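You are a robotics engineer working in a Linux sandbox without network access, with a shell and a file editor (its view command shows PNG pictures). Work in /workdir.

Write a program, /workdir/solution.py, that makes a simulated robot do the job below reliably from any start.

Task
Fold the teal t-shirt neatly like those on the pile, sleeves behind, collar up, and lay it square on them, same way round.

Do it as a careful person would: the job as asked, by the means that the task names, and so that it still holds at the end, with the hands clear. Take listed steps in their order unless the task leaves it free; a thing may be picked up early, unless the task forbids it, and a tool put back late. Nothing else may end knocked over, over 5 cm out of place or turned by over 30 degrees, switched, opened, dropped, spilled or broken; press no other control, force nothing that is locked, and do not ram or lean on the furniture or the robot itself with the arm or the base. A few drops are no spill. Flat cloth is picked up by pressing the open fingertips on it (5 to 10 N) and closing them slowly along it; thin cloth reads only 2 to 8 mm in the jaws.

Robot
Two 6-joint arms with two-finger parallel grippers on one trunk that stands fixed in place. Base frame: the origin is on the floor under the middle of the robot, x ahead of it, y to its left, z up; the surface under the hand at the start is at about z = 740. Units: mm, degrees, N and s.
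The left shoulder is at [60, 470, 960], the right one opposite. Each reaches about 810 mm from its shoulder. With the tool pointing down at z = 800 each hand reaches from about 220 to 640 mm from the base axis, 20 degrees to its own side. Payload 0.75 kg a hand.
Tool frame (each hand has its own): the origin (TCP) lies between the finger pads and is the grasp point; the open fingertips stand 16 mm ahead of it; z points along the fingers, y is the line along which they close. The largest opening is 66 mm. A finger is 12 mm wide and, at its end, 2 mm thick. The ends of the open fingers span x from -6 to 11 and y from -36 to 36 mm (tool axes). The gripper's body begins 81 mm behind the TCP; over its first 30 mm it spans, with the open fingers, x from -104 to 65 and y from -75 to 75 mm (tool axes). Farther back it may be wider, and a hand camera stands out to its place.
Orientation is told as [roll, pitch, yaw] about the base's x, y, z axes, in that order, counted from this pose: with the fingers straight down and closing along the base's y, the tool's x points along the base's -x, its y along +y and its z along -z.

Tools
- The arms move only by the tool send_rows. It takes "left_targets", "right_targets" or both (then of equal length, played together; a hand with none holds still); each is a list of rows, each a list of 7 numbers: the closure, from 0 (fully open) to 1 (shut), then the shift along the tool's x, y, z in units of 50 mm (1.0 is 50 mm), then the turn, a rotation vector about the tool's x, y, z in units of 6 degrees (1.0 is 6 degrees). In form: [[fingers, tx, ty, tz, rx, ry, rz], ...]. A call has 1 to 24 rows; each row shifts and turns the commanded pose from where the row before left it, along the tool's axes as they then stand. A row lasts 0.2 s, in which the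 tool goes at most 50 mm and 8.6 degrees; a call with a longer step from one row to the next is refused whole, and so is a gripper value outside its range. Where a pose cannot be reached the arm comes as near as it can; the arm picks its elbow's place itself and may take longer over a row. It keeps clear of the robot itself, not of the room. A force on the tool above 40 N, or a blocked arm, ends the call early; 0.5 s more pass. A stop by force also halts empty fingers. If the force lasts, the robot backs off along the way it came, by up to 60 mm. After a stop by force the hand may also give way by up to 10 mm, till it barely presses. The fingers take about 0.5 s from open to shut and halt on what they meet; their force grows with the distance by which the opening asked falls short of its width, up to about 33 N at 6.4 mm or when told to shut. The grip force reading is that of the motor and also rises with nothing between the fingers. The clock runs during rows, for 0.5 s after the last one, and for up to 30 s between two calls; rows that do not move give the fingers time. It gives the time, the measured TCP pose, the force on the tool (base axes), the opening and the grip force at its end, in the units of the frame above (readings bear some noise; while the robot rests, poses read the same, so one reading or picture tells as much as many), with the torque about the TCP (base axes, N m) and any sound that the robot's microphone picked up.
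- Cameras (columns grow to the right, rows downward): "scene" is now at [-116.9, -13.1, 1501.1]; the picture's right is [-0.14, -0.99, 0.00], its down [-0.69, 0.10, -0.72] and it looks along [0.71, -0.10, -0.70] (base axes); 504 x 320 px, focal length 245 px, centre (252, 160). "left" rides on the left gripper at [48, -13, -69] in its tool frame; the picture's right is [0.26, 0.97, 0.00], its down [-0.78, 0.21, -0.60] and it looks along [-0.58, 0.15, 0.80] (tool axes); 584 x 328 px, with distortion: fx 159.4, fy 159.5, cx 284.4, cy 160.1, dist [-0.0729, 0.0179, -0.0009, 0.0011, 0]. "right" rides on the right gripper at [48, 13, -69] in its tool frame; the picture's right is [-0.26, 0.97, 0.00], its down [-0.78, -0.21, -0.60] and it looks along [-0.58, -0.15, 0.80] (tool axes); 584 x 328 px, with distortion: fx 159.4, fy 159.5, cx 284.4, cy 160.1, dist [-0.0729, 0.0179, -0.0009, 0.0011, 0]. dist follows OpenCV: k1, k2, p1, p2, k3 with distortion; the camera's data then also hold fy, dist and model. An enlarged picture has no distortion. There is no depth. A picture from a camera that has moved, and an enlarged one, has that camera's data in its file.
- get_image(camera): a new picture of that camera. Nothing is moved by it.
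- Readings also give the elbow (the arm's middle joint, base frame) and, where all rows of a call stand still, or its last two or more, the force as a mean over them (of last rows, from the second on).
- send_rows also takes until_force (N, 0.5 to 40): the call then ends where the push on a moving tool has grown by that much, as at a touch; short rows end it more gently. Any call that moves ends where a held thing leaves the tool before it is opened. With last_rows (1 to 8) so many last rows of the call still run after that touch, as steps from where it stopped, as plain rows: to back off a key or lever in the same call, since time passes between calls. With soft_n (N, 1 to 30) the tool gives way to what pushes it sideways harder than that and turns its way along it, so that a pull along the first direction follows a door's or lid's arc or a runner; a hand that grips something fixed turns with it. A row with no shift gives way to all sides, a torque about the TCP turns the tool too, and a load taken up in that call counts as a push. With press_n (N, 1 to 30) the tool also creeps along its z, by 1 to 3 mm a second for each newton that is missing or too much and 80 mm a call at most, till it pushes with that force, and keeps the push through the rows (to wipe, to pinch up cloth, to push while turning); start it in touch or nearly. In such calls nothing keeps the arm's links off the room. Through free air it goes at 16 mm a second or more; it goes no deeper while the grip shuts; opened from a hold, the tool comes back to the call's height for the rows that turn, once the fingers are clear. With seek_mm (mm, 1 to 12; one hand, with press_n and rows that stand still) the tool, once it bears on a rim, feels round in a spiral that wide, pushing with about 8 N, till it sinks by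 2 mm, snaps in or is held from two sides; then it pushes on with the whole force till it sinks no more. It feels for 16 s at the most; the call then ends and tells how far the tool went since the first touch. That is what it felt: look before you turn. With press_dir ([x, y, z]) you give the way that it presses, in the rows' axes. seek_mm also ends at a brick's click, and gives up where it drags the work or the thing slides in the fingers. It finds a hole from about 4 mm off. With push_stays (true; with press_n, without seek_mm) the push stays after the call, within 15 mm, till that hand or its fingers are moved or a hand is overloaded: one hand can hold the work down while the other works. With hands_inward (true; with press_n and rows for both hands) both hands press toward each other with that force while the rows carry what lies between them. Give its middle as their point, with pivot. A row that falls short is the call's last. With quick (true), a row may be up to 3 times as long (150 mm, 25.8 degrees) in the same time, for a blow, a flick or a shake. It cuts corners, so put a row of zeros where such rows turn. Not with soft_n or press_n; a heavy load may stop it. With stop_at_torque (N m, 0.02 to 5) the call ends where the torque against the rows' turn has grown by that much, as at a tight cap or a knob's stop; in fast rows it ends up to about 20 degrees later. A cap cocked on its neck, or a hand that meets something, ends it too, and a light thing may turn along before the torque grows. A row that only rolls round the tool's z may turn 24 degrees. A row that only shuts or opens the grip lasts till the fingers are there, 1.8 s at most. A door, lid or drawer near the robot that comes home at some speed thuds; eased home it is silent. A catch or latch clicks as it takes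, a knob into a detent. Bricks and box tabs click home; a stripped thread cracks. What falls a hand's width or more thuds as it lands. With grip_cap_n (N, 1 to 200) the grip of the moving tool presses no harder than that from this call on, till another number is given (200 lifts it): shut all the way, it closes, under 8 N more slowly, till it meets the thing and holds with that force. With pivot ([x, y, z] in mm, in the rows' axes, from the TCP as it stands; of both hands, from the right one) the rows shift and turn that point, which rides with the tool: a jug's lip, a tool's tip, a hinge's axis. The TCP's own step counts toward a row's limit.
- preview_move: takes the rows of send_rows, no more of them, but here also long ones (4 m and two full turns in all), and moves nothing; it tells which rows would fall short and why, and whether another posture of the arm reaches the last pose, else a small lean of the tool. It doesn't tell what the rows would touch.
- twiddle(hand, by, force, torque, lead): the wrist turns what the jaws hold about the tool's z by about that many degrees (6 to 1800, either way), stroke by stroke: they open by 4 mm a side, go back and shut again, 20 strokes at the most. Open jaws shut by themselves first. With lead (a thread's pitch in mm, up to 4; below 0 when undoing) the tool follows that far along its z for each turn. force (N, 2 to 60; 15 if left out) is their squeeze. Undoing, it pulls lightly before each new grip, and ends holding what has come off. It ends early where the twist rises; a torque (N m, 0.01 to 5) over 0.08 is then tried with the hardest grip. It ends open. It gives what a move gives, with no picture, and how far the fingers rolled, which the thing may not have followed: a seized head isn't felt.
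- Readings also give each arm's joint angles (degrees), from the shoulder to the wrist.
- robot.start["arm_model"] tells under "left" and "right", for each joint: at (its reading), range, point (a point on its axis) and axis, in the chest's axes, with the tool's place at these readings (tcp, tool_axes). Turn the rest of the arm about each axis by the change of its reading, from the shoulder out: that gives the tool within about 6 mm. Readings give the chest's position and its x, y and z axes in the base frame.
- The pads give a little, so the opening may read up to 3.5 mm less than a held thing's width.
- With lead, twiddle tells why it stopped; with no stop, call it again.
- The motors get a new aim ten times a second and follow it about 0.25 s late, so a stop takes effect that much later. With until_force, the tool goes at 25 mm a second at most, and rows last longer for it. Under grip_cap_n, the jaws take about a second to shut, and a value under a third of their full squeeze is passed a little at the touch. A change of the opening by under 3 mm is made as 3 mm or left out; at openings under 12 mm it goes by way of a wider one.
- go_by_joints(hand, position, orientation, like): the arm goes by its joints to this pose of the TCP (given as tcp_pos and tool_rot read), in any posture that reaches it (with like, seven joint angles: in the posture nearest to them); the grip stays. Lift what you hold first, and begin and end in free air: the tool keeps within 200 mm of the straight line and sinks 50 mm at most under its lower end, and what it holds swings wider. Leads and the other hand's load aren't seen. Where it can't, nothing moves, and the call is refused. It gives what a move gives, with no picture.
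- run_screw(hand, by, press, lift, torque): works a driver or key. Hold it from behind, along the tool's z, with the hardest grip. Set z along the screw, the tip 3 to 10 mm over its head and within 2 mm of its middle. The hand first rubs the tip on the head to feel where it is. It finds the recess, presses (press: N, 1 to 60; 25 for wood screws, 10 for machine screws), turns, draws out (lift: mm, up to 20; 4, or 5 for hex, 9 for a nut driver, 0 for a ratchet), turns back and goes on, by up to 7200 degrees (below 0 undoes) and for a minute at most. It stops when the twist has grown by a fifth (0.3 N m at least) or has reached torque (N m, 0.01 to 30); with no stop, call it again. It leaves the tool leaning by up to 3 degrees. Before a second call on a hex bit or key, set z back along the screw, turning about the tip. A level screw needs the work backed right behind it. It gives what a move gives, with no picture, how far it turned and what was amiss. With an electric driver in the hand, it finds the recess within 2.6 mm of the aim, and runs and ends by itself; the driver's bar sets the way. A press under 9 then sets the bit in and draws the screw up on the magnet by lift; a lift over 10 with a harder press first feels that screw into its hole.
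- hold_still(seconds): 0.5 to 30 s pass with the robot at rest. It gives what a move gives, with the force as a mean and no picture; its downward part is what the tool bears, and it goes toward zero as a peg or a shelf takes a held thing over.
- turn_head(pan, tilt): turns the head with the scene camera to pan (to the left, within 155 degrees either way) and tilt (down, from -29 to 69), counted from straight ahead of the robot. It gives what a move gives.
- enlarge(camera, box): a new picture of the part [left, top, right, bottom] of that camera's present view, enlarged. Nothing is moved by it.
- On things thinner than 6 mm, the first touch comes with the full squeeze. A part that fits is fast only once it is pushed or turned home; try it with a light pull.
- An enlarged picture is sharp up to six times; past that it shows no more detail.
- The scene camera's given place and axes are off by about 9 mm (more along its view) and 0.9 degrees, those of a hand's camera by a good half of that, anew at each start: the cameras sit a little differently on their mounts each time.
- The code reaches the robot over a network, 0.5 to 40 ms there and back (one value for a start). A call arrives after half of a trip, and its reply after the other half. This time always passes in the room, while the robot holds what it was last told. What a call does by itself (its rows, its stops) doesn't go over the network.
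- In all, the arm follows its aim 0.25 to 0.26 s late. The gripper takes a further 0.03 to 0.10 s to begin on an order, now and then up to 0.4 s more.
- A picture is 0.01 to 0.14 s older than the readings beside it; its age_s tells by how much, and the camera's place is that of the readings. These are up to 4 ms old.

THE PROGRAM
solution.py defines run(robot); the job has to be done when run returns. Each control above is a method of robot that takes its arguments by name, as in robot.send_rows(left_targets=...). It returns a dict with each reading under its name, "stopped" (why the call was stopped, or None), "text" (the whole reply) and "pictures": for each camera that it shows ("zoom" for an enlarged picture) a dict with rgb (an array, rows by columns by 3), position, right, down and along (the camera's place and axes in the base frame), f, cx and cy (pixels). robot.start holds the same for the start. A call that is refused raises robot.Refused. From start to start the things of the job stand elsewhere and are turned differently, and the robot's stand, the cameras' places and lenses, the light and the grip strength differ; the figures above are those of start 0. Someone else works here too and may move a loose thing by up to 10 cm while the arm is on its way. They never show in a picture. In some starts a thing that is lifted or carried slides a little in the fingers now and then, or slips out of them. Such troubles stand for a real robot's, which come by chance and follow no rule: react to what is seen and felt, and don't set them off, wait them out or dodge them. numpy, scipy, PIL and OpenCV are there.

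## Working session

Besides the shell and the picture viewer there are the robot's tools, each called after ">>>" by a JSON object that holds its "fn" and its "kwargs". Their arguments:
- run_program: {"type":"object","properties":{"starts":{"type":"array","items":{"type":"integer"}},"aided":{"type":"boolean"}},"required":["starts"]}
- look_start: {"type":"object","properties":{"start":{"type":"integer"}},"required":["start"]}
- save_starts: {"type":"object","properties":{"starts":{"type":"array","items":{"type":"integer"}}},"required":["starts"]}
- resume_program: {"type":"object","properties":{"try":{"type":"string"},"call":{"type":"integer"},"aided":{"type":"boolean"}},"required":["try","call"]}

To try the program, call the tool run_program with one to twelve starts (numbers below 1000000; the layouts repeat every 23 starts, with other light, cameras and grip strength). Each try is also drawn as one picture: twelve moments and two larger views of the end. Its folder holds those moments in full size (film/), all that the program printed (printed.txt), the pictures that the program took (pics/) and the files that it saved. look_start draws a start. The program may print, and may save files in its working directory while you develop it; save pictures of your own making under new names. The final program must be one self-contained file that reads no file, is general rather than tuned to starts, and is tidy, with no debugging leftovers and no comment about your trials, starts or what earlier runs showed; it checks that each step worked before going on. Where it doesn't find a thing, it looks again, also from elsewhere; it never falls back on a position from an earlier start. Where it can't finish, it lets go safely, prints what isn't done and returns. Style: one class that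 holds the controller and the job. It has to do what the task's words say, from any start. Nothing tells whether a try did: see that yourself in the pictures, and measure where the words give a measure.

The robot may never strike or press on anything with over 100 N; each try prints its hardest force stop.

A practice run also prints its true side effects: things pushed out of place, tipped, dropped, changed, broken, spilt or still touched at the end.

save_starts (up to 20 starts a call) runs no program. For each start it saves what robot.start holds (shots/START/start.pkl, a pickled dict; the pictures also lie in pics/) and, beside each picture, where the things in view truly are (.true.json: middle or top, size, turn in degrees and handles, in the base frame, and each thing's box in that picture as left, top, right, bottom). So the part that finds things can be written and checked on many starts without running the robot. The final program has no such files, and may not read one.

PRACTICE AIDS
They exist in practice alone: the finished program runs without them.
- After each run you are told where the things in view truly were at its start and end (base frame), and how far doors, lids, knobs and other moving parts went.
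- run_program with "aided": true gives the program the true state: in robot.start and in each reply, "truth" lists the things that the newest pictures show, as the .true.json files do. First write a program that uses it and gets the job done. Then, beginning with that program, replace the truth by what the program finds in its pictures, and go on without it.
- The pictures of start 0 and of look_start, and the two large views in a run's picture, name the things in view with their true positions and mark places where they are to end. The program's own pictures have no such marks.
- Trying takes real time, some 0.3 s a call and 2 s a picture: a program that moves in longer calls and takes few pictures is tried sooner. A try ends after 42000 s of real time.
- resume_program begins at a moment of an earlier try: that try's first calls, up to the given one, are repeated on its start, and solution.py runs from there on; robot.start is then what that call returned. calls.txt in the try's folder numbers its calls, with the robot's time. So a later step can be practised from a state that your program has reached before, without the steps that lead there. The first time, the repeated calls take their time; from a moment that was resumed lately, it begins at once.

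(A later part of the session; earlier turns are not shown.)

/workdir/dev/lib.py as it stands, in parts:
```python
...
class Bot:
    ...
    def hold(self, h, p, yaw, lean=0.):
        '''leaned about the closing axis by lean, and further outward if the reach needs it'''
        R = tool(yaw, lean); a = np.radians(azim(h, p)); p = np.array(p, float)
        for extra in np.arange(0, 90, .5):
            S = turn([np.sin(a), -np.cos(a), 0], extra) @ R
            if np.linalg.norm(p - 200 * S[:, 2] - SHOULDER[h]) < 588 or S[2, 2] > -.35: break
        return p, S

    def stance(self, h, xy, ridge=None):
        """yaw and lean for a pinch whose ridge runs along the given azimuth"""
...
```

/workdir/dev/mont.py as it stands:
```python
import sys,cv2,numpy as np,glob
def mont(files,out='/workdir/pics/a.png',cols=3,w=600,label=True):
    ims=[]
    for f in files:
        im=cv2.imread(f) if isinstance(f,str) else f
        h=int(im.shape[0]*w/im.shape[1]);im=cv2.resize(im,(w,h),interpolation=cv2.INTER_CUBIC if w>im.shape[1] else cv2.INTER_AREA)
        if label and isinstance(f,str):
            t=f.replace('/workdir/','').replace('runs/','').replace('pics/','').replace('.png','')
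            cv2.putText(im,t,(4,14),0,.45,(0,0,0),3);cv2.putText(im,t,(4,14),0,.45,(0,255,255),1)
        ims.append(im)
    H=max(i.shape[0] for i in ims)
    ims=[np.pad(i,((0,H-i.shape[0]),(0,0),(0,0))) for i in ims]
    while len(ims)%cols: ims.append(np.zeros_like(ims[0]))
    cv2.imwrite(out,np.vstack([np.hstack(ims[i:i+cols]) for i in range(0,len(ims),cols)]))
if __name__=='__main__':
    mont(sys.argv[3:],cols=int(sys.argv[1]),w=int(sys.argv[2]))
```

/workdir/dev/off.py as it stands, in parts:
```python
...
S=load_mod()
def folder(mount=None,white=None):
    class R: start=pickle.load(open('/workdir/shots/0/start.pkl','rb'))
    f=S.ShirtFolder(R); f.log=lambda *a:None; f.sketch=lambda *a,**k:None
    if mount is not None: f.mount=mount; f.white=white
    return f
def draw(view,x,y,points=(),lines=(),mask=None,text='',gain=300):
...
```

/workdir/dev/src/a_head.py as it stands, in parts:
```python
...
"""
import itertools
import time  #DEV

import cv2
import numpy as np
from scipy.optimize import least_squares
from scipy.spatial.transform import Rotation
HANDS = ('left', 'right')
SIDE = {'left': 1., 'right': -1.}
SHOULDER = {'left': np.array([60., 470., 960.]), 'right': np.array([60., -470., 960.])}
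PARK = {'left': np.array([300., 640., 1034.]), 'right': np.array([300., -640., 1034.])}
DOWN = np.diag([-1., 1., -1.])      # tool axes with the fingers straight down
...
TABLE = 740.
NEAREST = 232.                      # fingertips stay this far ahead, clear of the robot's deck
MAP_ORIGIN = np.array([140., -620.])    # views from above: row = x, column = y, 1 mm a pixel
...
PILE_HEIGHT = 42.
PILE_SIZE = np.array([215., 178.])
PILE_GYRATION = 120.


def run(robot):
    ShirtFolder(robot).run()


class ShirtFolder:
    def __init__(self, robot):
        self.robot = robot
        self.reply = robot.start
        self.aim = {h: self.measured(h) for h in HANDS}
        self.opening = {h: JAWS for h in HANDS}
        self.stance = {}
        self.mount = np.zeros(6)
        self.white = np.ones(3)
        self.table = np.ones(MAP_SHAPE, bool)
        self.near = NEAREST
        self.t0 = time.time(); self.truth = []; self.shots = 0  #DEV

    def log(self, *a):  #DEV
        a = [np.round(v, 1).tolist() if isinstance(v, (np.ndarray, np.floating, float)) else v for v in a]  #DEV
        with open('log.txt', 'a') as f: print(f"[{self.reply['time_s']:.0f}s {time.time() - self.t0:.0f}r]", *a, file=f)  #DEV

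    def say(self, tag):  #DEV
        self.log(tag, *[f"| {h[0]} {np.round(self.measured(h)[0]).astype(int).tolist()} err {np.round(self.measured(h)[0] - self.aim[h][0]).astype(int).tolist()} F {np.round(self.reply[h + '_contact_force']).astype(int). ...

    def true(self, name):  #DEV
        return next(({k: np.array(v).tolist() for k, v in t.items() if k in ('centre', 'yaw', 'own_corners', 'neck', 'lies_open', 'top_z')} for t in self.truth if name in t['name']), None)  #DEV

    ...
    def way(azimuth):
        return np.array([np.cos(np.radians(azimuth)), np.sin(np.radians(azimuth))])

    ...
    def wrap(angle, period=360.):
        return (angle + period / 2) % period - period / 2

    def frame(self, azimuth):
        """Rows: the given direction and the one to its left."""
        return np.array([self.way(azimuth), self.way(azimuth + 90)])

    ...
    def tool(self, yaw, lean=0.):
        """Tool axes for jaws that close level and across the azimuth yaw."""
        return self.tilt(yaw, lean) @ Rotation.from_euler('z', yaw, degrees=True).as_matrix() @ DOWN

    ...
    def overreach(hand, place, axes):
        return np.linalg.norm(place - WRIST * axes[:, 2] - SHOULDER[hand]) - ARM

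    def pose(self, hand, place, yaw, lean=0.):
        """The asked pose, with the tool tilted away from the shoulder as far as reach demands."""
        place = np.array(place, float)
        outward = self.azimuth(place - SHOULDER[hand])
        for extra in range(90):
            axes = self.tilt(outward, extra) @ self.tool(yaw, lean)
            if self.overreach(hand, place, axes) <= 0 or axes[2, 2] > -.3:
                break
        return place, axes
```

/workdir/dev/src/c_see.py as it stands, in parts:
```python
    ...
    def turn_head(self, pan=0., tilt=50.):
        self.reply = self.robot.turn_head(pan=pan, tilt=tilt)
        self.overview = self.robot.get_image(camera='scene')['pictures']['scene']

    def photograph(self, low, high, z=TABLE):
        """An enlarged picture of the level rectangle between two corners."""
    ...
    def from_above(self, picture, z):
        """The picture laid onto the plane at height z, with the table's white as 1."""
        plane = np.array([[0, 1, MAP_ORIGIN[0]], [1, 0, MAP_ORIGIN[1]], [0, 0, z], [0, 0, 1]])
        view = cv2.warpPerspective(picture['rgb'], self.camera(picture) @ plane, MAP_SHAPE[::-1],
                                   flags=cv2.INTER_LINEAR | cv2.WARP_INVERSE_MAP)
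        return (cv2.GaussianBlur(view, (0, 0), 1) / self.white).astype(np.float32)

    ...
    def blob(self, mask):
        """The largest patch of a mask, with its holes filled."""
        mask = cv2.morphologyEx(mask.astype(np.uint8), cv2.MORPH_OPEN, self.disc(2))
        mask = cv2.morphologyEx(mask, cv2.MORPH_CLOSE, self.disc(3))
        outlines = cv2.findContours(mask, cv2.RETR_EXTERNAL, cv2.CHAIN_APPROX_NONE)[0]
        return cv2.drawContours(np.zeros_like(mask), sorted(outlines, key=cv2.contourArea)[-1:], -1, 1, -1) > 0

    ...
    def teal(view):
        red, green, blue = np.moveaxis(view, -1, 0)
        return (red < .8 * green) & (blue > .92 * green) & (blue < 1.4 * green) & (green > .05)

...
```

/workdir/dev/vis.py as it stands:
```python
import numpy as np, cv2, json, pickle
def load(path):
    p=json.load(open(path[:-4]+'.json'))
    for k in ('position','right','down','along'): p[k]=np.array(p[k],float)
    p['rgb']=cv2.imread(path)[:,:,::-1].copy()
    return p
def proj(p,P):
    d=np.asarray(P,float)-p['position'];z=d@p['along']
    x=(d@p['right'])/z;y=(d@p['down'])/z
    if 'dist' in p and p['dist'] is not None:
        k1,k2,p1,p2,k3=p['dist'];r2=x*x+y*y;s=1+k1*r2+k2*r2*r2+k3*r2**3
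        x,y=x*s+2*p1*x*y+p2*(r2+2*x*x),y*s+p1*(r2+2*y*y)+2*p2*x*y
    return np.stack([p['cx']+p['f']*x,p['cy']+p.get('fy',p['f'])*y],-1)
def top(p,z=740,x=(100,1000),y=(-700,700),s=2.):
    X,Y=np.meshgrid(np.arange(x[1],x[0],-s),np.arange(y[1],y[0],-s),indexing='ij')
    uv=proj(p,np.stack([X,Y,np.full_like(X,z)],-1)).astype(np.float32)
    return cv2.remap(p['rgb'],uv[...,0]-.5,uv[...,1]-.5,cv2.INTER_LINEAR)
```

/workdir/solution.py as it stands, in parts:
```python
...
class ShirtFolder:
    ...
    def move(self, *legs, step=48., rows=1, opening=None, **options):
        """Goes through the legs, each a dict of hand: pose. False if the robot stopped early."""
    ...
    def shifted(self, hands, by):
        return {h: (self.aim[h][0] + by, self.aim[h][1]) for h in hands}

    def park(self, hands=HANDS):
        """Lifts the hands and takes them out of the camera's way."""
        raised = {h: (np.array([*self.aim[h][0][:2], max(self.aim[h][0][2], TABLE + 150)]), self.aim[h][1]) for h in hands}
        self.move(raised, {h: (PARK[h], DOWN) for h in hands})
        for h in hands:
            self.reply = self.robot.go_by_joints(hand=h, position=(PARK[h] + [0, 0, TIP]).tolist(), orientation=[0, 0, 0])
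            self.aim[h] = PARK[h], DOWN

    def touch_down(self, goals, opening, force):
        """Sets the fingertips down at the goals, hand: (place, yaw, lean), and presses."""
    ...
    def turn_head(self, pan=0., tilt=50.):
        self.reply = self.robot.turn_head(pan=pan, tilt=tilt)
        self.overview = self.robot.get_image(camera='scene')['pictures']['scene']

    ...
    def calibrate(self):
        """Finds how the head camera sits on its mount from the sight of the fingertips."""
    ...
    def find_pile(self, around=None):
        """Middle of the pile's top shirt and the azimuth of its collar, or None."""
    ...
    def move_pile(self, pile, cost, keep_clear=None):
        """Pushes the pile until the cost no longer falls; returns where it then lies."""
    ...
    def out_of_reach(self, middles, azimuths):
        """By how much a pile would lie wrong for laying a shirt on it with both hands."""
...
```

View /workdir/pics/a.png

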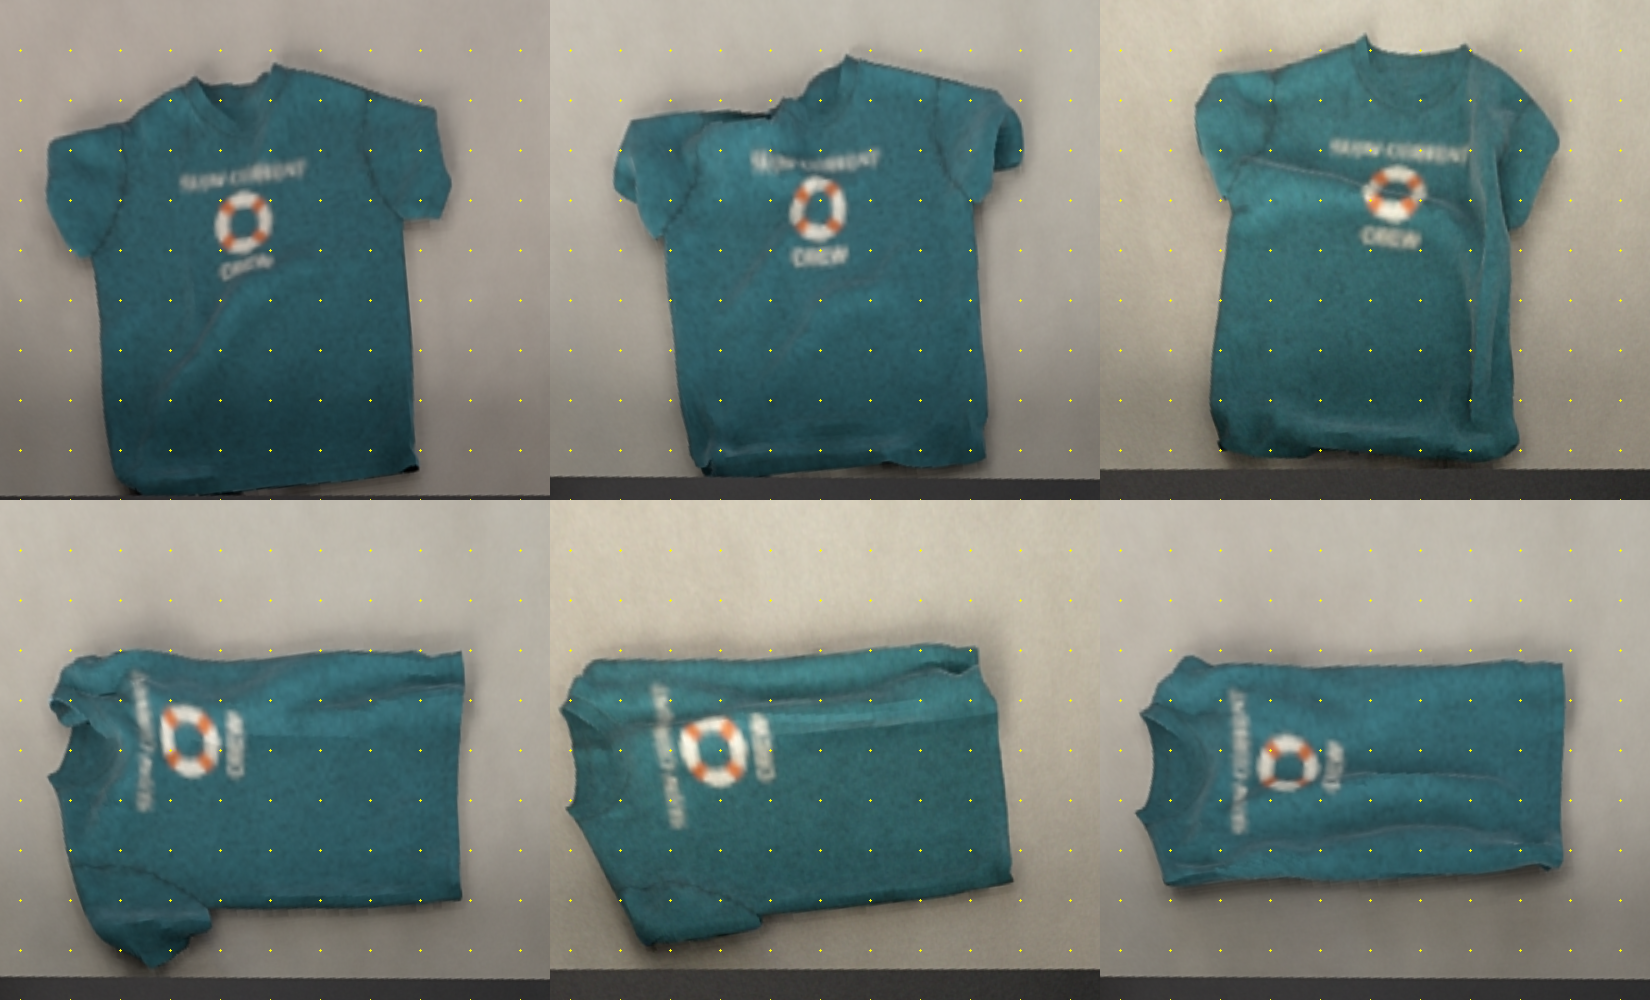

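```bash
cd /workdir; python3 - <<'E'
import re
p='dev/src/a_head.py'; s=open(p).read()
s=s.replace("import itertools\n","import itertools\nfrom types import SimpleNamespace\n")
s=s.replace("from scipy.optimize","from scipy.ndimage import map_coordinates\nfrom scipy.optimize")
s=s.replace("PILE_GYRATION = 120.\n","""PILE_GYRATION = 120.
BODY = 156.                         # half the width of the shirt's body
FOLD = 86.                          # from the shirt's centre line to each side fold
HEM = -282.                         # along the shirt, from the middle of its print
COLLAR = 133.
SHOULDER_LINE = ((0, 40, 52, 132, 160), (COLLAR - 13, COLLAR - 8, COLLAR, COLLAR - 33, COLLAR - 42))
""")
s=s.replace("if self.overreach(hand, place, axes) <= 0 or axes[2, 2] > -.3:","if self.overreach(hand, place, axes) <= 0 or axes[2, 2] > -.05:")
s=s.replace("        self.near = NEAREST\n","        self.near = NEAREST\n        self.lane = 120.\n")
open(p,'w').write(s)
E
cat > dev/src/e_shirt.py <<'E'
    # ---------------------------------------------------------------- seeing the shirt

    def look(self, z=TABLE + 4):
        """The shirt from above: its mask, distance from its outline, and print. None if unseen."""
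        low, high = np.array([190., -560.]), np.array([820., 560.])
        picture = self.robot.get_image(camera='scene')['pictures']['scene']
        for closer in (True, False):
            view = self.from_above(picture, z)
            teal = self.teal(view) & self.table
            mask = self.blob(teal)
            if mask.sum() < 6000:
                return None
            points = self.points(mask)
            if closer:
                picture = self.photograph(points.min(0) - 25, points.max(0) + 25, z)
        inside = cv2.distanceTransform(mask.astype(np.uint8), cv2.DIST_L2, 5)
        outside = cv2.distanceTransform((~mask).astype(np.uint8), cv2.DIST_L2, 5)
        printed = (view[..., 0] > 1.9 * np.median(view[..., 0][mask])) & (view[..., 0] > .75 * view[..., 1]) & (inside > 6)
        shirt = SimpleNamespace(view=view, mask=mask, points=points, distance=outside - inside, printed=self.points(printed))
        self.shots += 1; import pickle; pickle.dump((picture, self.mount, self.white, self.true('teal'), z), open(f'look{self.shots:02d}.pkl', 'wb'))  #DEV
        self.log('look', self.shots, 'area', len(points), 'print', len(shirt.printed), self.true('teal'))  #DEV
        return shirt

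    @staticmethod
    def beyond(shirt, places):
        """How far outside the shirt's outline each place is; negative inside."""
        return map_coordinates(shirt.distance, (np.atleast_2d(places) - MAP_ORIGIN).T, order=1, mode='nearest')

    def edge(self, shirt, start, azimuth):
        """Where a line from a place on the shirt leaves it."""
        line = start + np.arange(500)[:, None] * self.way(azimuth)
        return line[np.argmax(self.beyond(shirt, line) > 0)]

    def fit(self, shirt, left, right):
        """Lays the outline of a smooth shirt with these half widths over the seen one."""
        across = np.linspace(12 - right, left - 12, 9)
        neck = np.clip(across, -125, 125)
        parts = {'hem': np.c_[np.full(9, HEM), across], 'top': np.c_[np.interp(np.abs(neck), *SHOULDER_LINE), neck]}
        for name, side in (('left', left), ('right', -right)):
            parts[name] = np.c_[np.linspace(HEM + 15, -75 if abs(side) == BODY else COLLAR - 50, 7), np.full(7, side)]
        marks = np.vstack(list(parts.values()))
        middle = np.array([-65., (left - right) / 2])

        def gaps(pose):
            return self.beyond(shirt, pose[:2] + marks @ self.frame(pose[2]))

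        def misfit(pose):
            astray = (shirt.printed.mean(0) - pose[:2]) / 2 if len(shirt.printed) > 300 else np.zeros(2)
            return np.r_[gaps(pose), astray]

        guesses = [[*(shirt.points.mean(0) - middle @ self.frame(azimuth)), azimuth] for azimuth in range(-180, 180, 30)]
        best = min((least_squares(misfit, guess, loss='soft_l1', f_scale=6, x_scale=[1, 1, .3], max_nfev=25) for guess in guesses),
                   key=lambda result: result.cost)
        errors = dict(zip(parts, np.split(gaps(best.x), np.cumsum([len(part) for part in parts.values()]))))
        self.log('fit', left, right, best.x, 'cost', best.cost, *[f'{k} {np.round(v).astype(int).tolist()}' for k, v in errors.items()])  #DEV
        return SimpleNamespace(origin=best.x[:2], azimuth=self.wrap(best.x[2]), errors=errors, marks=marks,
                               worst=np.abs(gaps(best.x)).max(), mean=np.abs(gaps(best.x)).mean())

    def tips(self, shirt):
        """Places to pinch on the corners and flaps that stick out of the shirt."""
        core = cv2.distanceTransform((shirt.distance > -min(55, -.75 * shirt.distance.min())).astype(np.uint8), cv2.DIST_L2, 5)
        proud = (core - min(55, -.75 * shirt.distance.min())) * shirt.mask
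        count, labels = cv2.connectedComponents((proud > 4).astype(np.uint8))
        found = []
        for label in range(1, count):
            patch = labels == label
            if proud[patch].max() > 9:
                found.append(np.average(self.points(patch), 0, proud[patch] ** 2))
        return np.array(found).reshape(-1, 2)

    def inset(self, shirt, place, depth):
        """The nearest place that lies at least this deep inside the outline."""
        deep = self.points(shirt.distance <= max(-depth, shirt.distance.min()))
        return deep[np.argmin(np.linalg.norm(deep - place, axis=1))]

E
cat > /tmp/h.py <<'E'
import sys;sys.path.insert(0,'/workdir/dev')
from off import *
from vis import load
def see(f,pic):
    f.robot=types.SimpleNamespace(get_image=lambda camera:{'pictures':{'scene':pic}}); f.photograph=lambda *a:pic
    os.chdir('/tmp'); return f.look()
if __name__=='__main__':
  ims=[]
  for d in sorted(glob.glob('/workdir/runs/018_*')):
    pic,mount,white,T=pickle.load(open(d+'/heap.pkl','rb')); f=folder(mount,white)
    s=see(f,pic); c=s.points.mean(0).astype(int)
    ims.append(draw(s.view,(c[0]-170,c[0]+170),(c[1]-170,c[1]+170),list(f.tips(s)),mask=s.mask,text=d[-7:],gain=240))
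  for s,n,l,r in ((5,34,156,156),(0,33,156,156),(4,36,156,156),(0,51,156,88),(4,53,156,88),(0,66,88,88),(13,17,156,156),(17,16,156,156),(16,35,156,156),(17,33,156,156),(8,32,156,156),(15,32,156,156)):
    p=load(f'/workdir/runs/010_start{s}/pics/{n:03d}_zoom.png'); f=folder(np.zeros(6),np.median(p['rgb'][20:60].reshape(-1,3),0))
    sh=see(f,p); f.log=lambda *a:print(s,n,*[np.round(v,1) if not isinstance(v,str) else v for v in a]); F=f.fit(sh,l,r)
    ims.append(draw(sh.view,(180,720),(-120,420),[tuple([*q,(0,255,255)]) for q in F.origin+F.marks@f.frame(F.azimuth)]+list(f.tips(sh))+[tuple([*sh.printed.mean(0),(255,0,0)]),tuple([*F.origin,(0,255,0)])],mask=sh.mask,text=f'{s}:{n} {len(sh.printed)}',gain=220))
  mont(ims,cols=6,w=280)
E
cp /tmp/h.py dev/h.py; time python3 dev/h.py
```

```text
5 34 fit 156 156 [494.9 174.6   4.4] cost 341.2 hem [8, 2, -1, -2, -3, -5, -3, -1, 12] top [-5, -5, -4, -7, 1, -2, 7, 13, 13] left [9, 2, -1, -1, 2, 3, 2] right [4, 6, 4, 2, 2, 2, 2]
0 33 fit 156 156 [508.5 153.4   4.8] cost 869.1 hem [2, -3, -2, 5, 5, 5, 4, 6, 13] top [-2, -1, 4, -2, 12, 33, 40, 22, 13] left [14, 8, 3, 2, 2, 1, 0] right [11, 5, 4, 5, 5, 4, 2]
4 36 fit 156 156 [526.2 142.5  -3.3] cost 753.3 hem [8, 0, 0, 2, 3, 3, -7, -7, 3] top [-2, -5, -4, 4, -2, -2, 12, 12, 7] left [11, 3, 2, 4, 6, 8, 11] right [4, 7, 9, 13, 17, 18, 20]
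0 51 fit 156 88 [453.  240.6  89.7] cost 312.3 hem [-2, -1, 3, 3, 5, 4, 3, 3, 0] top [6, 3, 5, 7, -5, 11, 4, -2, -4] left [4, 0, -3, -4, -4, -5, -6] right [-7, -8, -8, 0, 3, -8, -2]
4 53 fit 156 88 [446.6 263.3  93.9] cost 632.7 hem [6, -1, -11, -10, -11, -13, -14, -13, -7] top [-6, -9, -10, -11, -10, -3, -2, -2, -2] left [3, -2, -4, -5, -6, -7, -8] right [0, -5, -3, -2, -3, -7, -11]
0 66 fit 88 88 [431.5 241.3  88.6] cost 1196.2 hem [-3, -3, -2, -1, -1, -1, 0, -2, -4] top [-1, 0, -6, -4, -6, -5, -6, -3, -2] left [-5, -12, -16, -21, -22, -23, -30] right [-17, -23, -18, -17, -13, -16, -17]
13 17 fit 156 156 [488.4  74.1 -82.6] cost 4231.1 hem [7, -6, 1, 8, 17, 24, 9, 2, 11] top [66, 68, 73, 52, 22, -1, -7, 31, 49] left [14, 16, 27, 37, 46, 56, 66] right [22, 19, 17, 10, 7, 4, -2]
17 16 fit 156 156 [529.7 279.6  72.6] cost 3197.1 hem [-17, 1, 21, 24, 16, 7, 1, -1, 8] top [64, 48, 17, -1, -5, 18, 51, 64, 62] left [6, 7, 12, 13, 5, -1, -3] right [-12, 0, 4, 15, 26, 35, 48]
16 35 fit 156 156 [ 353.8   19.6 -177.2] cost 8760.1 hem [58, 30, 11, 8, 14, 14, 29, 57, 74] top [128, 116, 89, 57, 24, 2, 2, 31, 49] left [73, 53, 46, 44, 42, 52, 53] right [59, 51, 47, 47, 52, 69, 88]
17 33 fit 156 156 [ 5.661e+02  1.511e+02 -4.000e-01] cost 972.7 hem [12, -1, 2, 4, 4, 4, 7, 4, 12] top [-4, -4, 5, 10, 14, 18, 21, 20, 23] left [18, 12, 6, 1, -3, -6, -5] right [21, 11, 7, 3, 1, -2, -4]
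8 32 fit 156 156 [ 5.204e+02  1.257e+02 -2.000e-01] cost 811.9 hem [17, 1, -1, -1, -1, -2, 0, 2, 14] top [-8, -6, 9, 10, 12, 2, 12, 2, -2] left [22, 16, 10, 5, 4, 2, 1] right [23, 17, 11, 7, 4, 3, 3]
15 32 fit 156 156 [508.6 103.1  -7.3] cost 1120.6 hem [21, 13, 4, -3, -8, -7, -5, -7, -4] top [3, -7, -2, 0, -14, -6, 7, 2, -1] left [7, 3, 4, 6, 8, 10, 12] right [14, 5, 24, 22, 21, 21, 22]
real	0m2.718s
user	0m2.911s
sys	0m0.190s
```

View /workdir/pics/a.png

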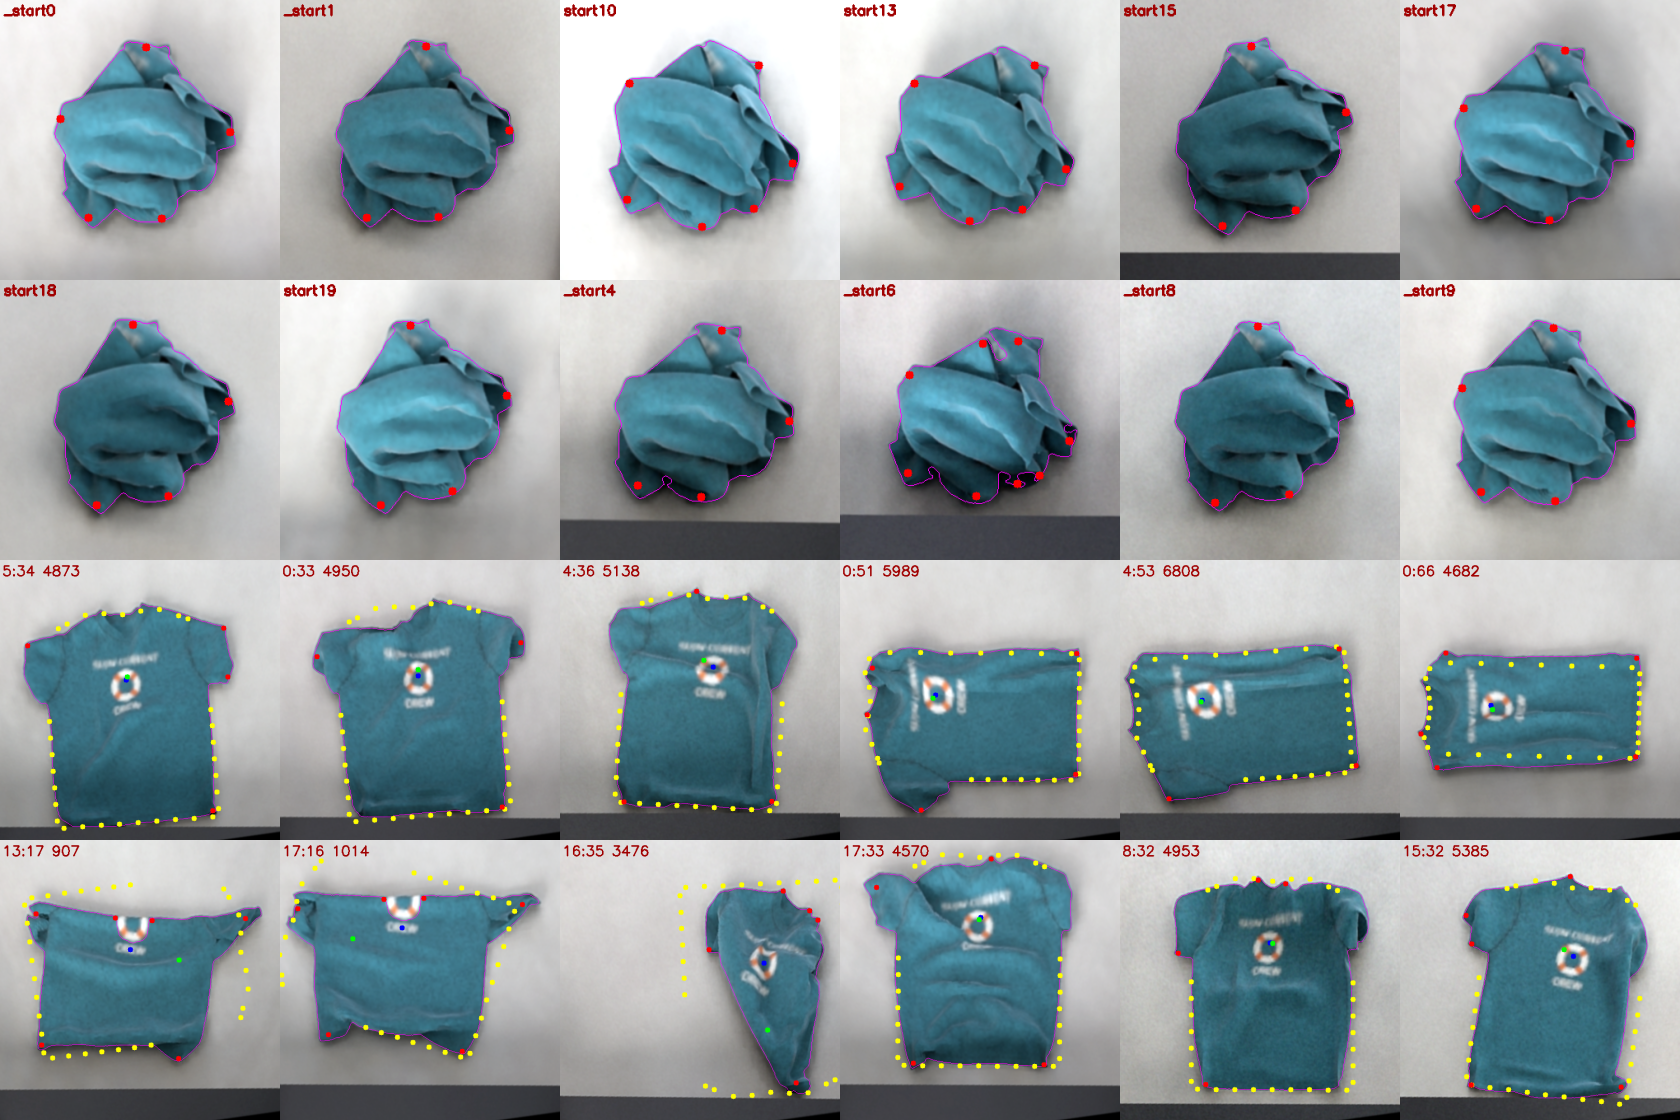

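```bash
cd /workdir; python3 - <<'E'
p='dev/src/e_shirt.py'; s=open(p).read()
a=s.index("    def tips"); b=s.index("    def inset")
s=s[:a]+'''    def tips(self, shirt):
        """The corners and flaps that stick out of the shirt: rows of x, y and how far they do."""
        radius = min(55, -.75 * shirt.distance.min())
        proud = (cv2.distanceTransform((shirt.distance > -radius).astype(np.uint8), cv2.DIST_L2, 5) - radius) * shirt.mask
        count, labels = cv2.connectedComponents((proud > 4).astype(np.uint8))
        patches = [labels == label for label in range(1, count)]
        return np.array([[*np.average(self.points(patch), 0, proud[patch] ** 2), proud[patch].max()] for patch in patches]).reshape(-1, 3)

'''+s[b:]
open(p,'w').write(s)
p='dev/src/c_see.py'; s=open(p).read()
s=s.replace("(blue > .92 * green) & (blue < 1.4 * green) & (green > .05)","(blue > .92 * green) & (blue < 1.4 * green + .02) & (green > .025)")
open(p,'w').write(s)
E
cat > /tmp/h2.py <<'E'
import sys;sys.path.insert(0,'/workdir/dev')
from h import *
for d in sorted(glob.glob('/workdir/runs/018_*')):
    pic,mount,white,T=pickle.load(open(d+'/heap.pkl','rb')); f=folder(mount,white)
    s=see(f,pic); c=s.points.mean(0); t=f.tips(s); t[:,:2]-=c
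    out=d[-7:]
    for sg in (1,-1):
        sc=sg*t[:,1]-.35*t[:,0]+2*np.minimum(t[:,2],25); o=np.argsort(-sc)[:2]
        out+=' | '+' '.join(f'{t[i].round().astype(int).tolist()}={sc[i]:.0f}' for i in o)
    print(out, (np.array(T['own_corners'])[[3,2],:2]-c).round().tolist())
E
python3 /tmp/h2.py
```

```text
_start0 | [-95, 62, 25]=145 [25, 96, 10]=106 | [10, -109, 19]=145 [-55, -83, 7]=116 [[-61.0, 70.0], [3.0, -101.0]]
_start1 | [-95, 64, 24]=145 [9, 99, 7]=109 | [11, -109, 17]=140 [-45, -88, 4]=113 [[-60.0, 76.0], [3.0, -96.0]]
start10 | [-73, 88, 23]=160 [40, 101, 6]=99 | [-29, -113, 23]=169 [-84, -66, 10]=115 [[-52.0, 82.0], [-42.0, -101.0]]
start13 | [-57, 97, 24]=164 [68, 79, 9]=73 | [-36, -106, 24]=166 [-86, -53, 9]=101 [[-30.0, 88.0], [-46.0, -95.0]]
start15 | [-105, 45, 25]=132 [0, 98, 9]=115 | [33, -105, 18]=129 [-19, -97, 5]=115 [[-78.0, 58.0], [20.0, -97.0]]
start17 | [-83, 77, 21]=149 [38, 92, 10]=98 | [-5, -110, 21]=154 [-55, -84, 4]=111 [[-49.0, 80.0], [-15.0, -100.0]]
start18 | [-105, 51, 23]=135 [13, 98, 8]=109 | [22, -109, 16]=133 [-48, -86, 6]=115 [[-77.0, 65.0], [5.0, -99.0]]
start19 | [-104, 47, 24]=133 [-11, 99, 6]=115 | [28, -105, 14]=124 [-20, -97, 5]=114 [[-72.0, 61.0], [23.0, -96.0]]
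_start4 | [-84, 75, 22]=148 [34, 92, 9]=98 | [-2, -110, 21]=151 [-55, -83, 4]=111 [[-55.0, 77.0], [-13.0, -102.0]]
_start6 | [-64, 91, 23]=159 [55, 87, 9]=86 | [-23, -109, 22]=160 [-63, -77, 4]=108 [[-35.0, 84.0], [-33.0, -100.0]]
_start8 | [-101, 54, 23]=136 [13, 97, 8]=108 | [20, -108, 16]=133 [-46, -85, 7]=115 [[-65.0, 64.0], [17.0, -100.0]]
_start9 | [-88, 71, 23]=149 [38, 94, 10]=101 | [-5, -111, 21]=155 [-66, -78, 8]=117 [[-55.0, 73.0], [-6.0, -104.0]]
```

```bash
cd /workdir; rm dev/src/t_push.py; cat > dev/src/f_hold.py <<'E'
    # ---------------------------------------------------------------- holding cloth

    def stand(self, hand, place, ridge, least):
        """Yaw and lean for a pinch whose ridge runs as nearly along an azimuth as reach allows."""
        outward = self.azimuth(place - SHOULDER[hand][:2])
        off = 0. if ridge is None else self.wrap(ridge - outward, 180)
        for share, lean in itertools.product(np.linspace(1, 0, 21), np.arange(least, 41)):
            if self.overreach(hand, np.array([*place, TABLE]), self.tool(outward + share * off, lean)) <= -2:
                return outward + share * off, lean
        return outward, 40.

    def holding(self):
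        return [h for h in HANDS if self.reply[h + '_grip_width'] > 1.1]

    def pinch(self, left, right, ridge=None, opening=46.):
        """Pinches the cloth at two places. False, with the hands parked, if one stays empty."""
        places = {'left': left, 'right': right}
        least = float(np.clip((290 - np.linalg.norm(left - right)) / 5, 0, 25))
        stands = {h: self.stand(h, places[h], ridge, least) for h in HANDS}
        self.log('pinch', left, right, np.array(list(stands.values())))  #DEV
        self.touch_down({h: ([*places[h], TABLE], *stands[h]) for h in HANDS}, opening, 5)
        for _ in range(3):
            if self.move(self.shifted(HANDS, [0, 0, -1]), opening=0, press_n=5):
                break
        self.say('pinched')  #DEV
        self.stance = {h: (stands[h][0] - self.bar()[3], least) for h in HANDS}
        if len(self.holding()) == 2:
            return True
        self.release()
        return False

    def release(self):
        for _ in range(3):
            if self.move(self.shifted(HANDS, [0, 0, 2]), rows=3, opening=36):
                break
        self.move({h: (place - 50 * axes[:, 2] + [0, 0, 25], axes) for h, (place, axes) in self.aim.items()})
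        self.park()

    def bar(self):
        """The line between the hands: x, y, z of its middle, its azimuth and half its length."""
        left, right = (self.aim[h][0] for h in HANDS)
        return np.array([*(left + right) / 2, self.azimuth(left - right), np.linalg.norm((left - right)[:2]) / 2])

    def carry(self, *stops, step=46., **options):
        """Takes the bar through stops, each a dict of what changes. True if both hands still hold."""
        now, legs = self.bar(), []
        for stop in stops:
            change = np.array([stop.get(name, value) for name, value in zip(('x', 'y', 'z', 'azimuth', 'half'), now)]) - now
            way = np.linalg.norm(change[:3]) + abs(np.radians(change[3])) * now[4] + abs(change[4])
            count = int(np.ceil(max(way / step, abs(change[3]) / 7, 1)))
            for x, y, z, azimuth, half in now + np.outer(np.arange(1, count + 1) / count, change):
                legs.append({h: self.pose(h, [*([x, y] + SIDE[h] * half * self.way(azimuth)), z], azimuth + yaw, lean)
                             for h, (yaw, lean) in self.stance.items()})
            now = now + change
        done = self.move(*legs, step=49.5, **options) or 'until_force' in options
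        self.say('carried')  #DEV
        return done and len(self.holding()) == 2

    def stretch(self, most):
        """Draws the hands apart until the cloth between them is taut."""
        held = self.carry({'half': most}, step=15, until_force=7)
        self.log('taut', self.bar()[4])  #DEV
        return held

    def set_down(self):
        """Lays down whatever is still held, drawing it out along the table, and lets go."""
        for hand in self.holding()[:1]:
            others = {h: (PARK[h], DOWN) for h in HANDS if h not in self.holding()}
            if not others:
                self.carry({'x': 260, 'y': self.lane, 'z': TABLE + 400, 'azimuth': 90}, {'x': 600, 'z': TABLE + 14})
                break
            yaw = self.azimuth(np.array([600, self.lane]) - SHOULDER[hand][:2])
            self.move({hand: self.pose(hand, [*self.aim[hand][0][:2], TABLE + 430], yaw), **others},
                      {hand: self.pose(hand, [250, self.lane, TABLE + 430], yaw)},
                      *[{hand: self.pose(hand, [250 + 380 * t, self.lane, TABLE + 430 - 416 * t], yaw)} for t in np.linspace(0, 1, 13)[1:]])
        self.release()

    def slide(self, middle, azimuth, goal, turn, half=150.):
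        """Presses lightly on both ends of the cloth and slides it over the table like a plate."""
        def hands(share):
            centre, heading = middle + share * (goal - middle), azimuth + share * turn
            return {h: ([*(centre + SIDE[h] * half * self.way(heading)), TABLE], heading - 15 * (1 + SIDE[h]), 0) for h in HANDS}

        self.touch_down(hands(0), 46, 2)
        count = int(max(3, abs(turn) / 6, np.linalg.norm(goal - middle) / 15))
        depth = {h: [0, 0, self.aim[h][0][2] - TABLE] for h in HANDS}
        self.move(*[{h: self.pose(h, np.add(place, depth[h]), yaw) for h, (place, yaw, _) in hands(share).items()}
                    for share in np.linspace(0, 1, count + 1)[1:]], press_n=2)
        self.say('slid')  #DEV
        self.move(self.shifted(HANDS, [0, 0, 70]))
        self.park()

E
cat > dev/src/g_job.py <<'E'
    # ---------------------------------------------------------------- the job

    def corners(self, shirt, end):
        """The left and the right tip at the near (-1) or far (1) end of the shirt."""
        tips = self.tips(shirt)
        tips = tips[tips[:, 2] > 8]
        spread = len(shirt.points) > 55000
        if spread or len(tips) < 2:
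            tips = np.c_[shirt.points, np.zeros(len(shirt.points))]
        best = [np.argmax(SIDE[h] * tips[:, 1] + end * (1 if spread else .35) * tips[:, 0] + 2 * tips[:, 2].clip(0, 25)) for h in HANDS]
        return [self.inset(shirt, tips[index, :2], 20 if spread else 16) for index in best]

    def shake_out(self, left, right, away, ridge=None):
        """Hangs the shirt up by two places, stretches it, and draws it out over the table."""
        if not self.pinch(left, right, ridge):
            return False
        half = self.bar()[4]
        lifted = self.carry({'x': 400, 'z': TABLE + 220}, {'x': 380, 'y': self.lane, 'z': TABLE + 440, 'azimuth': 90, 'half': half + 4})
        if not (lifted and self.stretch(275)):
            self.set_down()
            return False
        half = self.bar()[4] - 3
        drop = float(np.interp(half, [160, 215], [405, 295]))
        y = max(self.lane, self.clear + half + 25)
        if away:
            last = min(300 + drop, 60 + np.sqrt(715 ** 2 - (y - half + 470) ** 2))
            path = [{'x': 200, 'y': y, 'z': TABLE + drop + 40, 'half': half}, {'x': last - 30, 'z': TABLE + 35}, {'x': last, 'z': TABLE + 14}]
        else:
            first = min(700, 60 + np.sqrt(748 ** 2 - (y - half + 470) ** 2))
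            last = self.near + 40
            path = [{'x': first, 'y': y, 'z': TABLE + drop + 40, 'half': half}, {'x': last + 30, 'z': TABLE + 35}, {'x': last, 'z': TABLE + 14}]
        laid = self.carry(*path)
        self.release() if laid else self.set_down()
        return laid

    def spread(self):
        """Shakes the shirt out, end after end, until it lies flat with its front up."""
        end, away = -1, True
        for attempt in range(6):
            shirt = self.look()
            flat = self.fit(shirt, BODY, BODY)
            upright = len(shirt.printed) > 2500 and abs(flat.azimuth) < 35
            if upright and flat.mean < 6.5 and flat.worst < 22:
                return shirt, flat
            places = self.corners(shirt, end)
            if upright and flat.mean < 16 and end > 0:
                places = [self.inset(shirt, self.edge(shirt, flat.origin + SIDE[h] * 125 * self.way(flat.azimuth + 90), flat.azimuth), 16) for h in HANDS]
            self.shake_out(*places, away, 0. if len(shirt.points) > 55000 else None)
            end, away = (-1, False) if away else (1, True)
        return None

    def fold_right(self, shirt, flat):
        """Hangs the shirt from its right fold line and lays it across the table, that side under."""
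        ahead, left = self.frame(flat.azimuth)
        top = self.edge(shirt, shirt.printed.mean(0) - FOLD * left, flat.azimuth) - 20 * ahead
        side = self.edge(shirt, flat.origin + (HEM + 70) * ahead, flat.azimuth - 90)
        hem = self.edge(shirt, side + (BODY - FOLD) * left, flat.azimuth + 180) + 20 * ahead
        if not self.pinch(top, hem, flat.azimuth):
            return False
        half = self.bar()[4]
        y = max(120, self.clear + half + 35)
        laid = (self.carry({'x': 420, 'z': TABLE + 190}, {'x': 380, 'y': y, 'z': TABLE + 360, 'azimuth': 45}, {'x': 330, 'azimuth': 90, 'half': half + 3})
                and self.stretch(215)
                and self.carry({'x': 230, 'z': TABLE + 335, 'half': self.bar()[4] - 3}, {'x': 500, 'z': TABLE + 45}, {'x': 545, 'z': TABLE + 14}))
        self.release() if laid else self.set_down()
        return laid

    def fold_left(self, shirt, half_done):
        """Lifts the left fold line and lays it back with that side under."""
        azimuth = half_done.azimuth
        ahead, left = self.frame(azimuth)
        places = []
        for along, end in ((COLLAR - 90, 0), (HEM + 70, 180)):
            folded = self.edge(shirt, half_done.origin + along * ahead, azimuth - 90)
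            places.append(self.edge(shirt, folded + (2 * FOLD + 2) * left, azimuth + end) - 20 * self.way(azimuth + end))
        if not self.pinch(*places, azimuth):
            return False
        start = self.bar()
        path = [dict(zip('xy', start[:2] - across * left), z=TABLE + height, half=start[4] + 5)
                for across, height in ((50, 100), (135, 160), (120, 135), (50, 45), (5, 14))]
        laid = self.carry(*path)
        self.release() if laid else self.set_down()
        return laid

    def lay_on_pile(self, shirt, strip, pile):
        """Hangs the strip from its middle and lays it on the pile, the hem half under."""
        ahead, left = self.frame(strip.azimuth)
        crease = strip.origin + (COLLAR - 220) * ahead
        places = [self.edge(shirt, crease, strip.azimuth + 90 * SIDE[h]) - SIDE[h] * 16 * left for h in HANDS]
        if not self.pinch(*places, strip.azimuth + 90, 53):
            return False
        middle, azimuth = pile

        def over(along, height):
            return dict(zip('xy', middle + along * self.way(azimuth)), z=TABLE + PILE_HEIGHT + height, azimuth=azimuth + 90)

        laid = (self.carry({'z': TABLE + 105}, {'z': TABLE + 290}, over(125, 248))
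                and self.carry(over(105, 205), over(-55, 45), over(-98, 18), step=30))
        self.release() if laid else self.set_down()
        return laid

    def run(self):
        self.park(); self.turn_head(); self.calibrate()
        pile = home = self.find_pile()
        self.clear = pile[0][1] + np.abs(self.frame(pile[1])[:, 1]) @ PILE_SIZE / 2 + 15
        self.lane = max(70, self.clear + 175)
        self.log('clear', self.clear, 'lane', self.lane)
        found = self.spread()
        if not found or not self.fold_right(*found): return self.look()
        shirt = self.look(); fit = self.fit(shirt, BODY, FOLD + 4)
        if fit.mean > 14 or not self.fold_left(shirt, fit): return self.look()
        shirt = self.look(TABLE + 8); fit = self.fit(shirt, FOLD + 4, FOLD + 4)
        if fit.mean > 16: return
        self.slide(fit.origin - 80 * self.way(fit.azimuth), fit.azimuth, np.array([440., 110.]), -fit.azimuth)
        pile = self.find_pile()
        dist = lambda m, a: np.hypot(np.linalg.norm(m - home[0], axis=1), 2 * self.wrap(a - home[1]))
        if self.out_of_reach(pile[0][None], np.array([pile[1]])) > 12:
            pile = self.move_pile(pile, lambda m, a: np.maximum(8, self.out_of_reach(m, a)) + .1 * dist(m, a))
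        shirt = self.look(TABLE + 8); fit = self.fit(shirt, FOLD + 4, FOLD + 4)
        self.lay_on_pile(shirt, fit, pile)
        self.look(TABLE + PILE_HEIGHT + 15)
E
cat > dev/build.sh <<'E'
cd /workdir; cat dev/src/[a-r]_*.py > solution.py; python3 -m py_compile solution.py && wc -l solution.py
E
sed -i 's/        self.lane = 120.$/        self.lane = 120.\n        self.clear = -100./' dev/src/a_head.py; sh dev/build.sh
```

```text
672 solution.py
```

```bash
cd /workdir; cat > dev/mock.py <<'E'
import sys;sys.path.insert(0,'/workdir/dev')
from off import *
from vis import load
from scipy.spatial.transform import Rotation as Ro
class Mock:
    def __init__(s):
        s.start=pickle.load(open('/workdir/shots/0/start.pkl','rb')); s.r=dict(s.start); s.t=0; s.calls=0
        s.p={h:(np.array(s.r[h+'_tcp_pos']),Ro.from_euler('xyz',s.r[h+'_tool_rot'],degrees=True).as_matrix()@S.DOWN) for h in S.HANDS}
    def out(s):
        s.r=dict(s.r); s.r['stopped']=None; s.r['time_s']=s.t; s.calls+=1
        for h,(p,R) in s.p.items():
            s.r[h+'_tcp_pos']=p.tolist(); s.r[h+'_tool_rot']=Ro.from_matrix(R@S.DOWN).as_euler('xyz',degrees=True).tolist()
        return s.r
    def send_rows(s,left_targets=None,right_targets=None,**k):
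        for h,rows in zip(S.HANDS,(left_targets,right_targets)):
            if not rows: continue
            assert len(rows)<=24; worst=-99; m=3 if k.get('quick') else 1
            for r in rows:
                r=np.array(r); assert np.linalg.norm(r[1:4])<=1.0001*m and np.linalg.norm(r[4:])*6<=8.6*m and 0<=r[0]<=1,r
                p,R=s.p[h]; p=p+R@r[1:4]*50; R=R@Ro.from_rotvec(np.radians(r[4:]*6)).as_matrix(); s.p[h]=p,R
                worst=max(worst,np.linalg.norm(p-200*R[:,2]-S.SHOULDER[h])-590)
            if worst>3: print('   overreach',h,round(worst),p.round())
            s.r[h+'_grip_width']=max(3.,66*(1-r[0]))
        s.t+=len(left_targets or right_targets)*.2+.5
        return s.out()
    def go_by_joints(s,hand,position,orientation): s.p[hand]=np.array(position),S.DOWN; s.t+=1; return s.out()
    def hold_still(s,seconds): return s.out()
    def turn_head(s,**k): return s.out()
    def get_image(s,camera): return {'pictures':{'scene':s.pic}}
    def enlarge(s,camera,box): return {'pictures':{'zoom':s.pic}}
def play(pics,pile=(np.array([420.,-300.]),10.)):
    os.chdir('/tmp'); m=Mock(); f=S.ShirtFolder(m); f.sketch=lambda *a,**k:None
    f.say=lambda t:None
    f.log=lambda *a:print(f'[{m.t:.0f}]',*[np.round(v).tolist() if isinstance(v,(np.ndarray,float)) else v for v in a][:7])
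    m.pic=pics[0][0]; f.calibrate=lambda:None; f.find_pile=lambda around=None:pile
    look=f.look; it=iter(pics)
    def nxt(*a,**k):
        m.pic,f.mount,f.white=next(it,pics[-1])[:3]; f.overview=m.pic
        return look(*a,**k)
    f.look=nxt; f.run(); print('time',m.t,'calls',m.calls)
if __name__=='__main__':
    pics=[pickle.load(open('/workdir/runs/018_start0/heap.pkl','rb'))]
    for s,n in ((0,16),(0,33),(5,34),(0,51),(0,66),(0,66)):
        p=load(f'/workdir/runs/010_start{s}/pics/{n:03d}_zoom.png'); pics.append((p,np.zeros(6),np.median(p['rgb'][20:60].reshape(-1,3),0)))
    play(pics)
E
python3 dev/mock.py | cut -c1-150
```

```text
[5] clear -179.0 lane 70
[5] look 1 area 32577 print 0 None
[5] fit 156.0 156.0 [596.0, 166.0, 0.0] cost 16007.0 hem [100, 80, 54, 40, 39, 35, 35, 57, 85]
[5] pinch [365.0, 220.0] [458.0, 66.0] [[-39.0, 22.0], [53.0, 23.0]]
[18] taut 275.0
[29] look 2 area 95297 print 965 None
[29] fit 156.0 156.0 [469.0, 267.0, 78.0] cost 3591.0 hem [-20, -12, 10, 30, 25, 20, 18, 17, 23]
[29] pinch [348.0, 323.0] [301.0, 52.0] [[0.0, 3.0], [0.0, 3.0]]
[41] taut 275.0
[55] look 3 area 124764 print 4950 None
[55] fit 156.0 156.0 [508.0, 153.0, 5.0] cost 869.0 hem [2, -3, -2, 5, 5, 5, 4, 6, 13]
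[55] pinch [572.0, 286.0] [608.0, 42.0] [[0.0, 9.0], [43.0, 40.0]]
[67] taut 275.0
[79] look 4 area 131678 print 4873 None
[79] fit 156.0 156.0 [494.0, 173.0, 4.0] cost 348.0 hem [8, 3, 0, -1, -2, -5, -4, -2, 12]
[79] pinch [605.0, 98.0] [239.0, 73.0] [[4.0, 28.0], [4.0, 0.0]]
[91] taut 215.0
   overreach right 6 [ 300. -640. 1052.]
[102] look 5 area 104373 print 5989 None
[102] fit 156.0 90.0 [452.0, 240.0, 90.0] cost 291.0 hem [-2, -1, 3, 4, 5, 5, 3, 3, 1]
[102] pinch [377.0, 338.0] [374.0, -18.0] [[-90.0, 0.0], [90.0, 0.0]]
[119] look 6 area 85879 print 4633 None
[119] fit 90.0 90.0 [427.0, 241.0, 88.0] cost 992.0 hem [-2, -2, -1, 0, 1, 1, 1, -2, -4]
   overreach left 11 [ 300.  640. 1052.]
   overreach right 14 [ 300. -640. 1052.]
[135] push [440.0, -377.0] [427.0, -292.0] 100.0 102.0
[148] push [440.0, -377.0] [427.0, -292.0] 100.0 102.0
[161] push [440.0, -377.0] [427.0, -292.0] 100.0 102.0
[174] push [440.0, -377.0] [427.0, -292.0] 100.0 102.0
[186] look 7 area 85879 print 4633 None
[186] fit 90.0 90.0 [427.0, 241.0, 88.0] cost 992.0 hem [-2, -2, -1, 0, 1, 1, 1, -2, -4]
[186] pinch [333.0, 157.0] [515.0, 151.0] [[-2.0, 22.0], [54.0, 40.0]]
   overreach left 10 [ 519. -173. 1033.]
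   overreach left 3 [ 304. -215.  813.]
[213] look 8 area 74962 print 4038 None
time 212.6 calls 111
```

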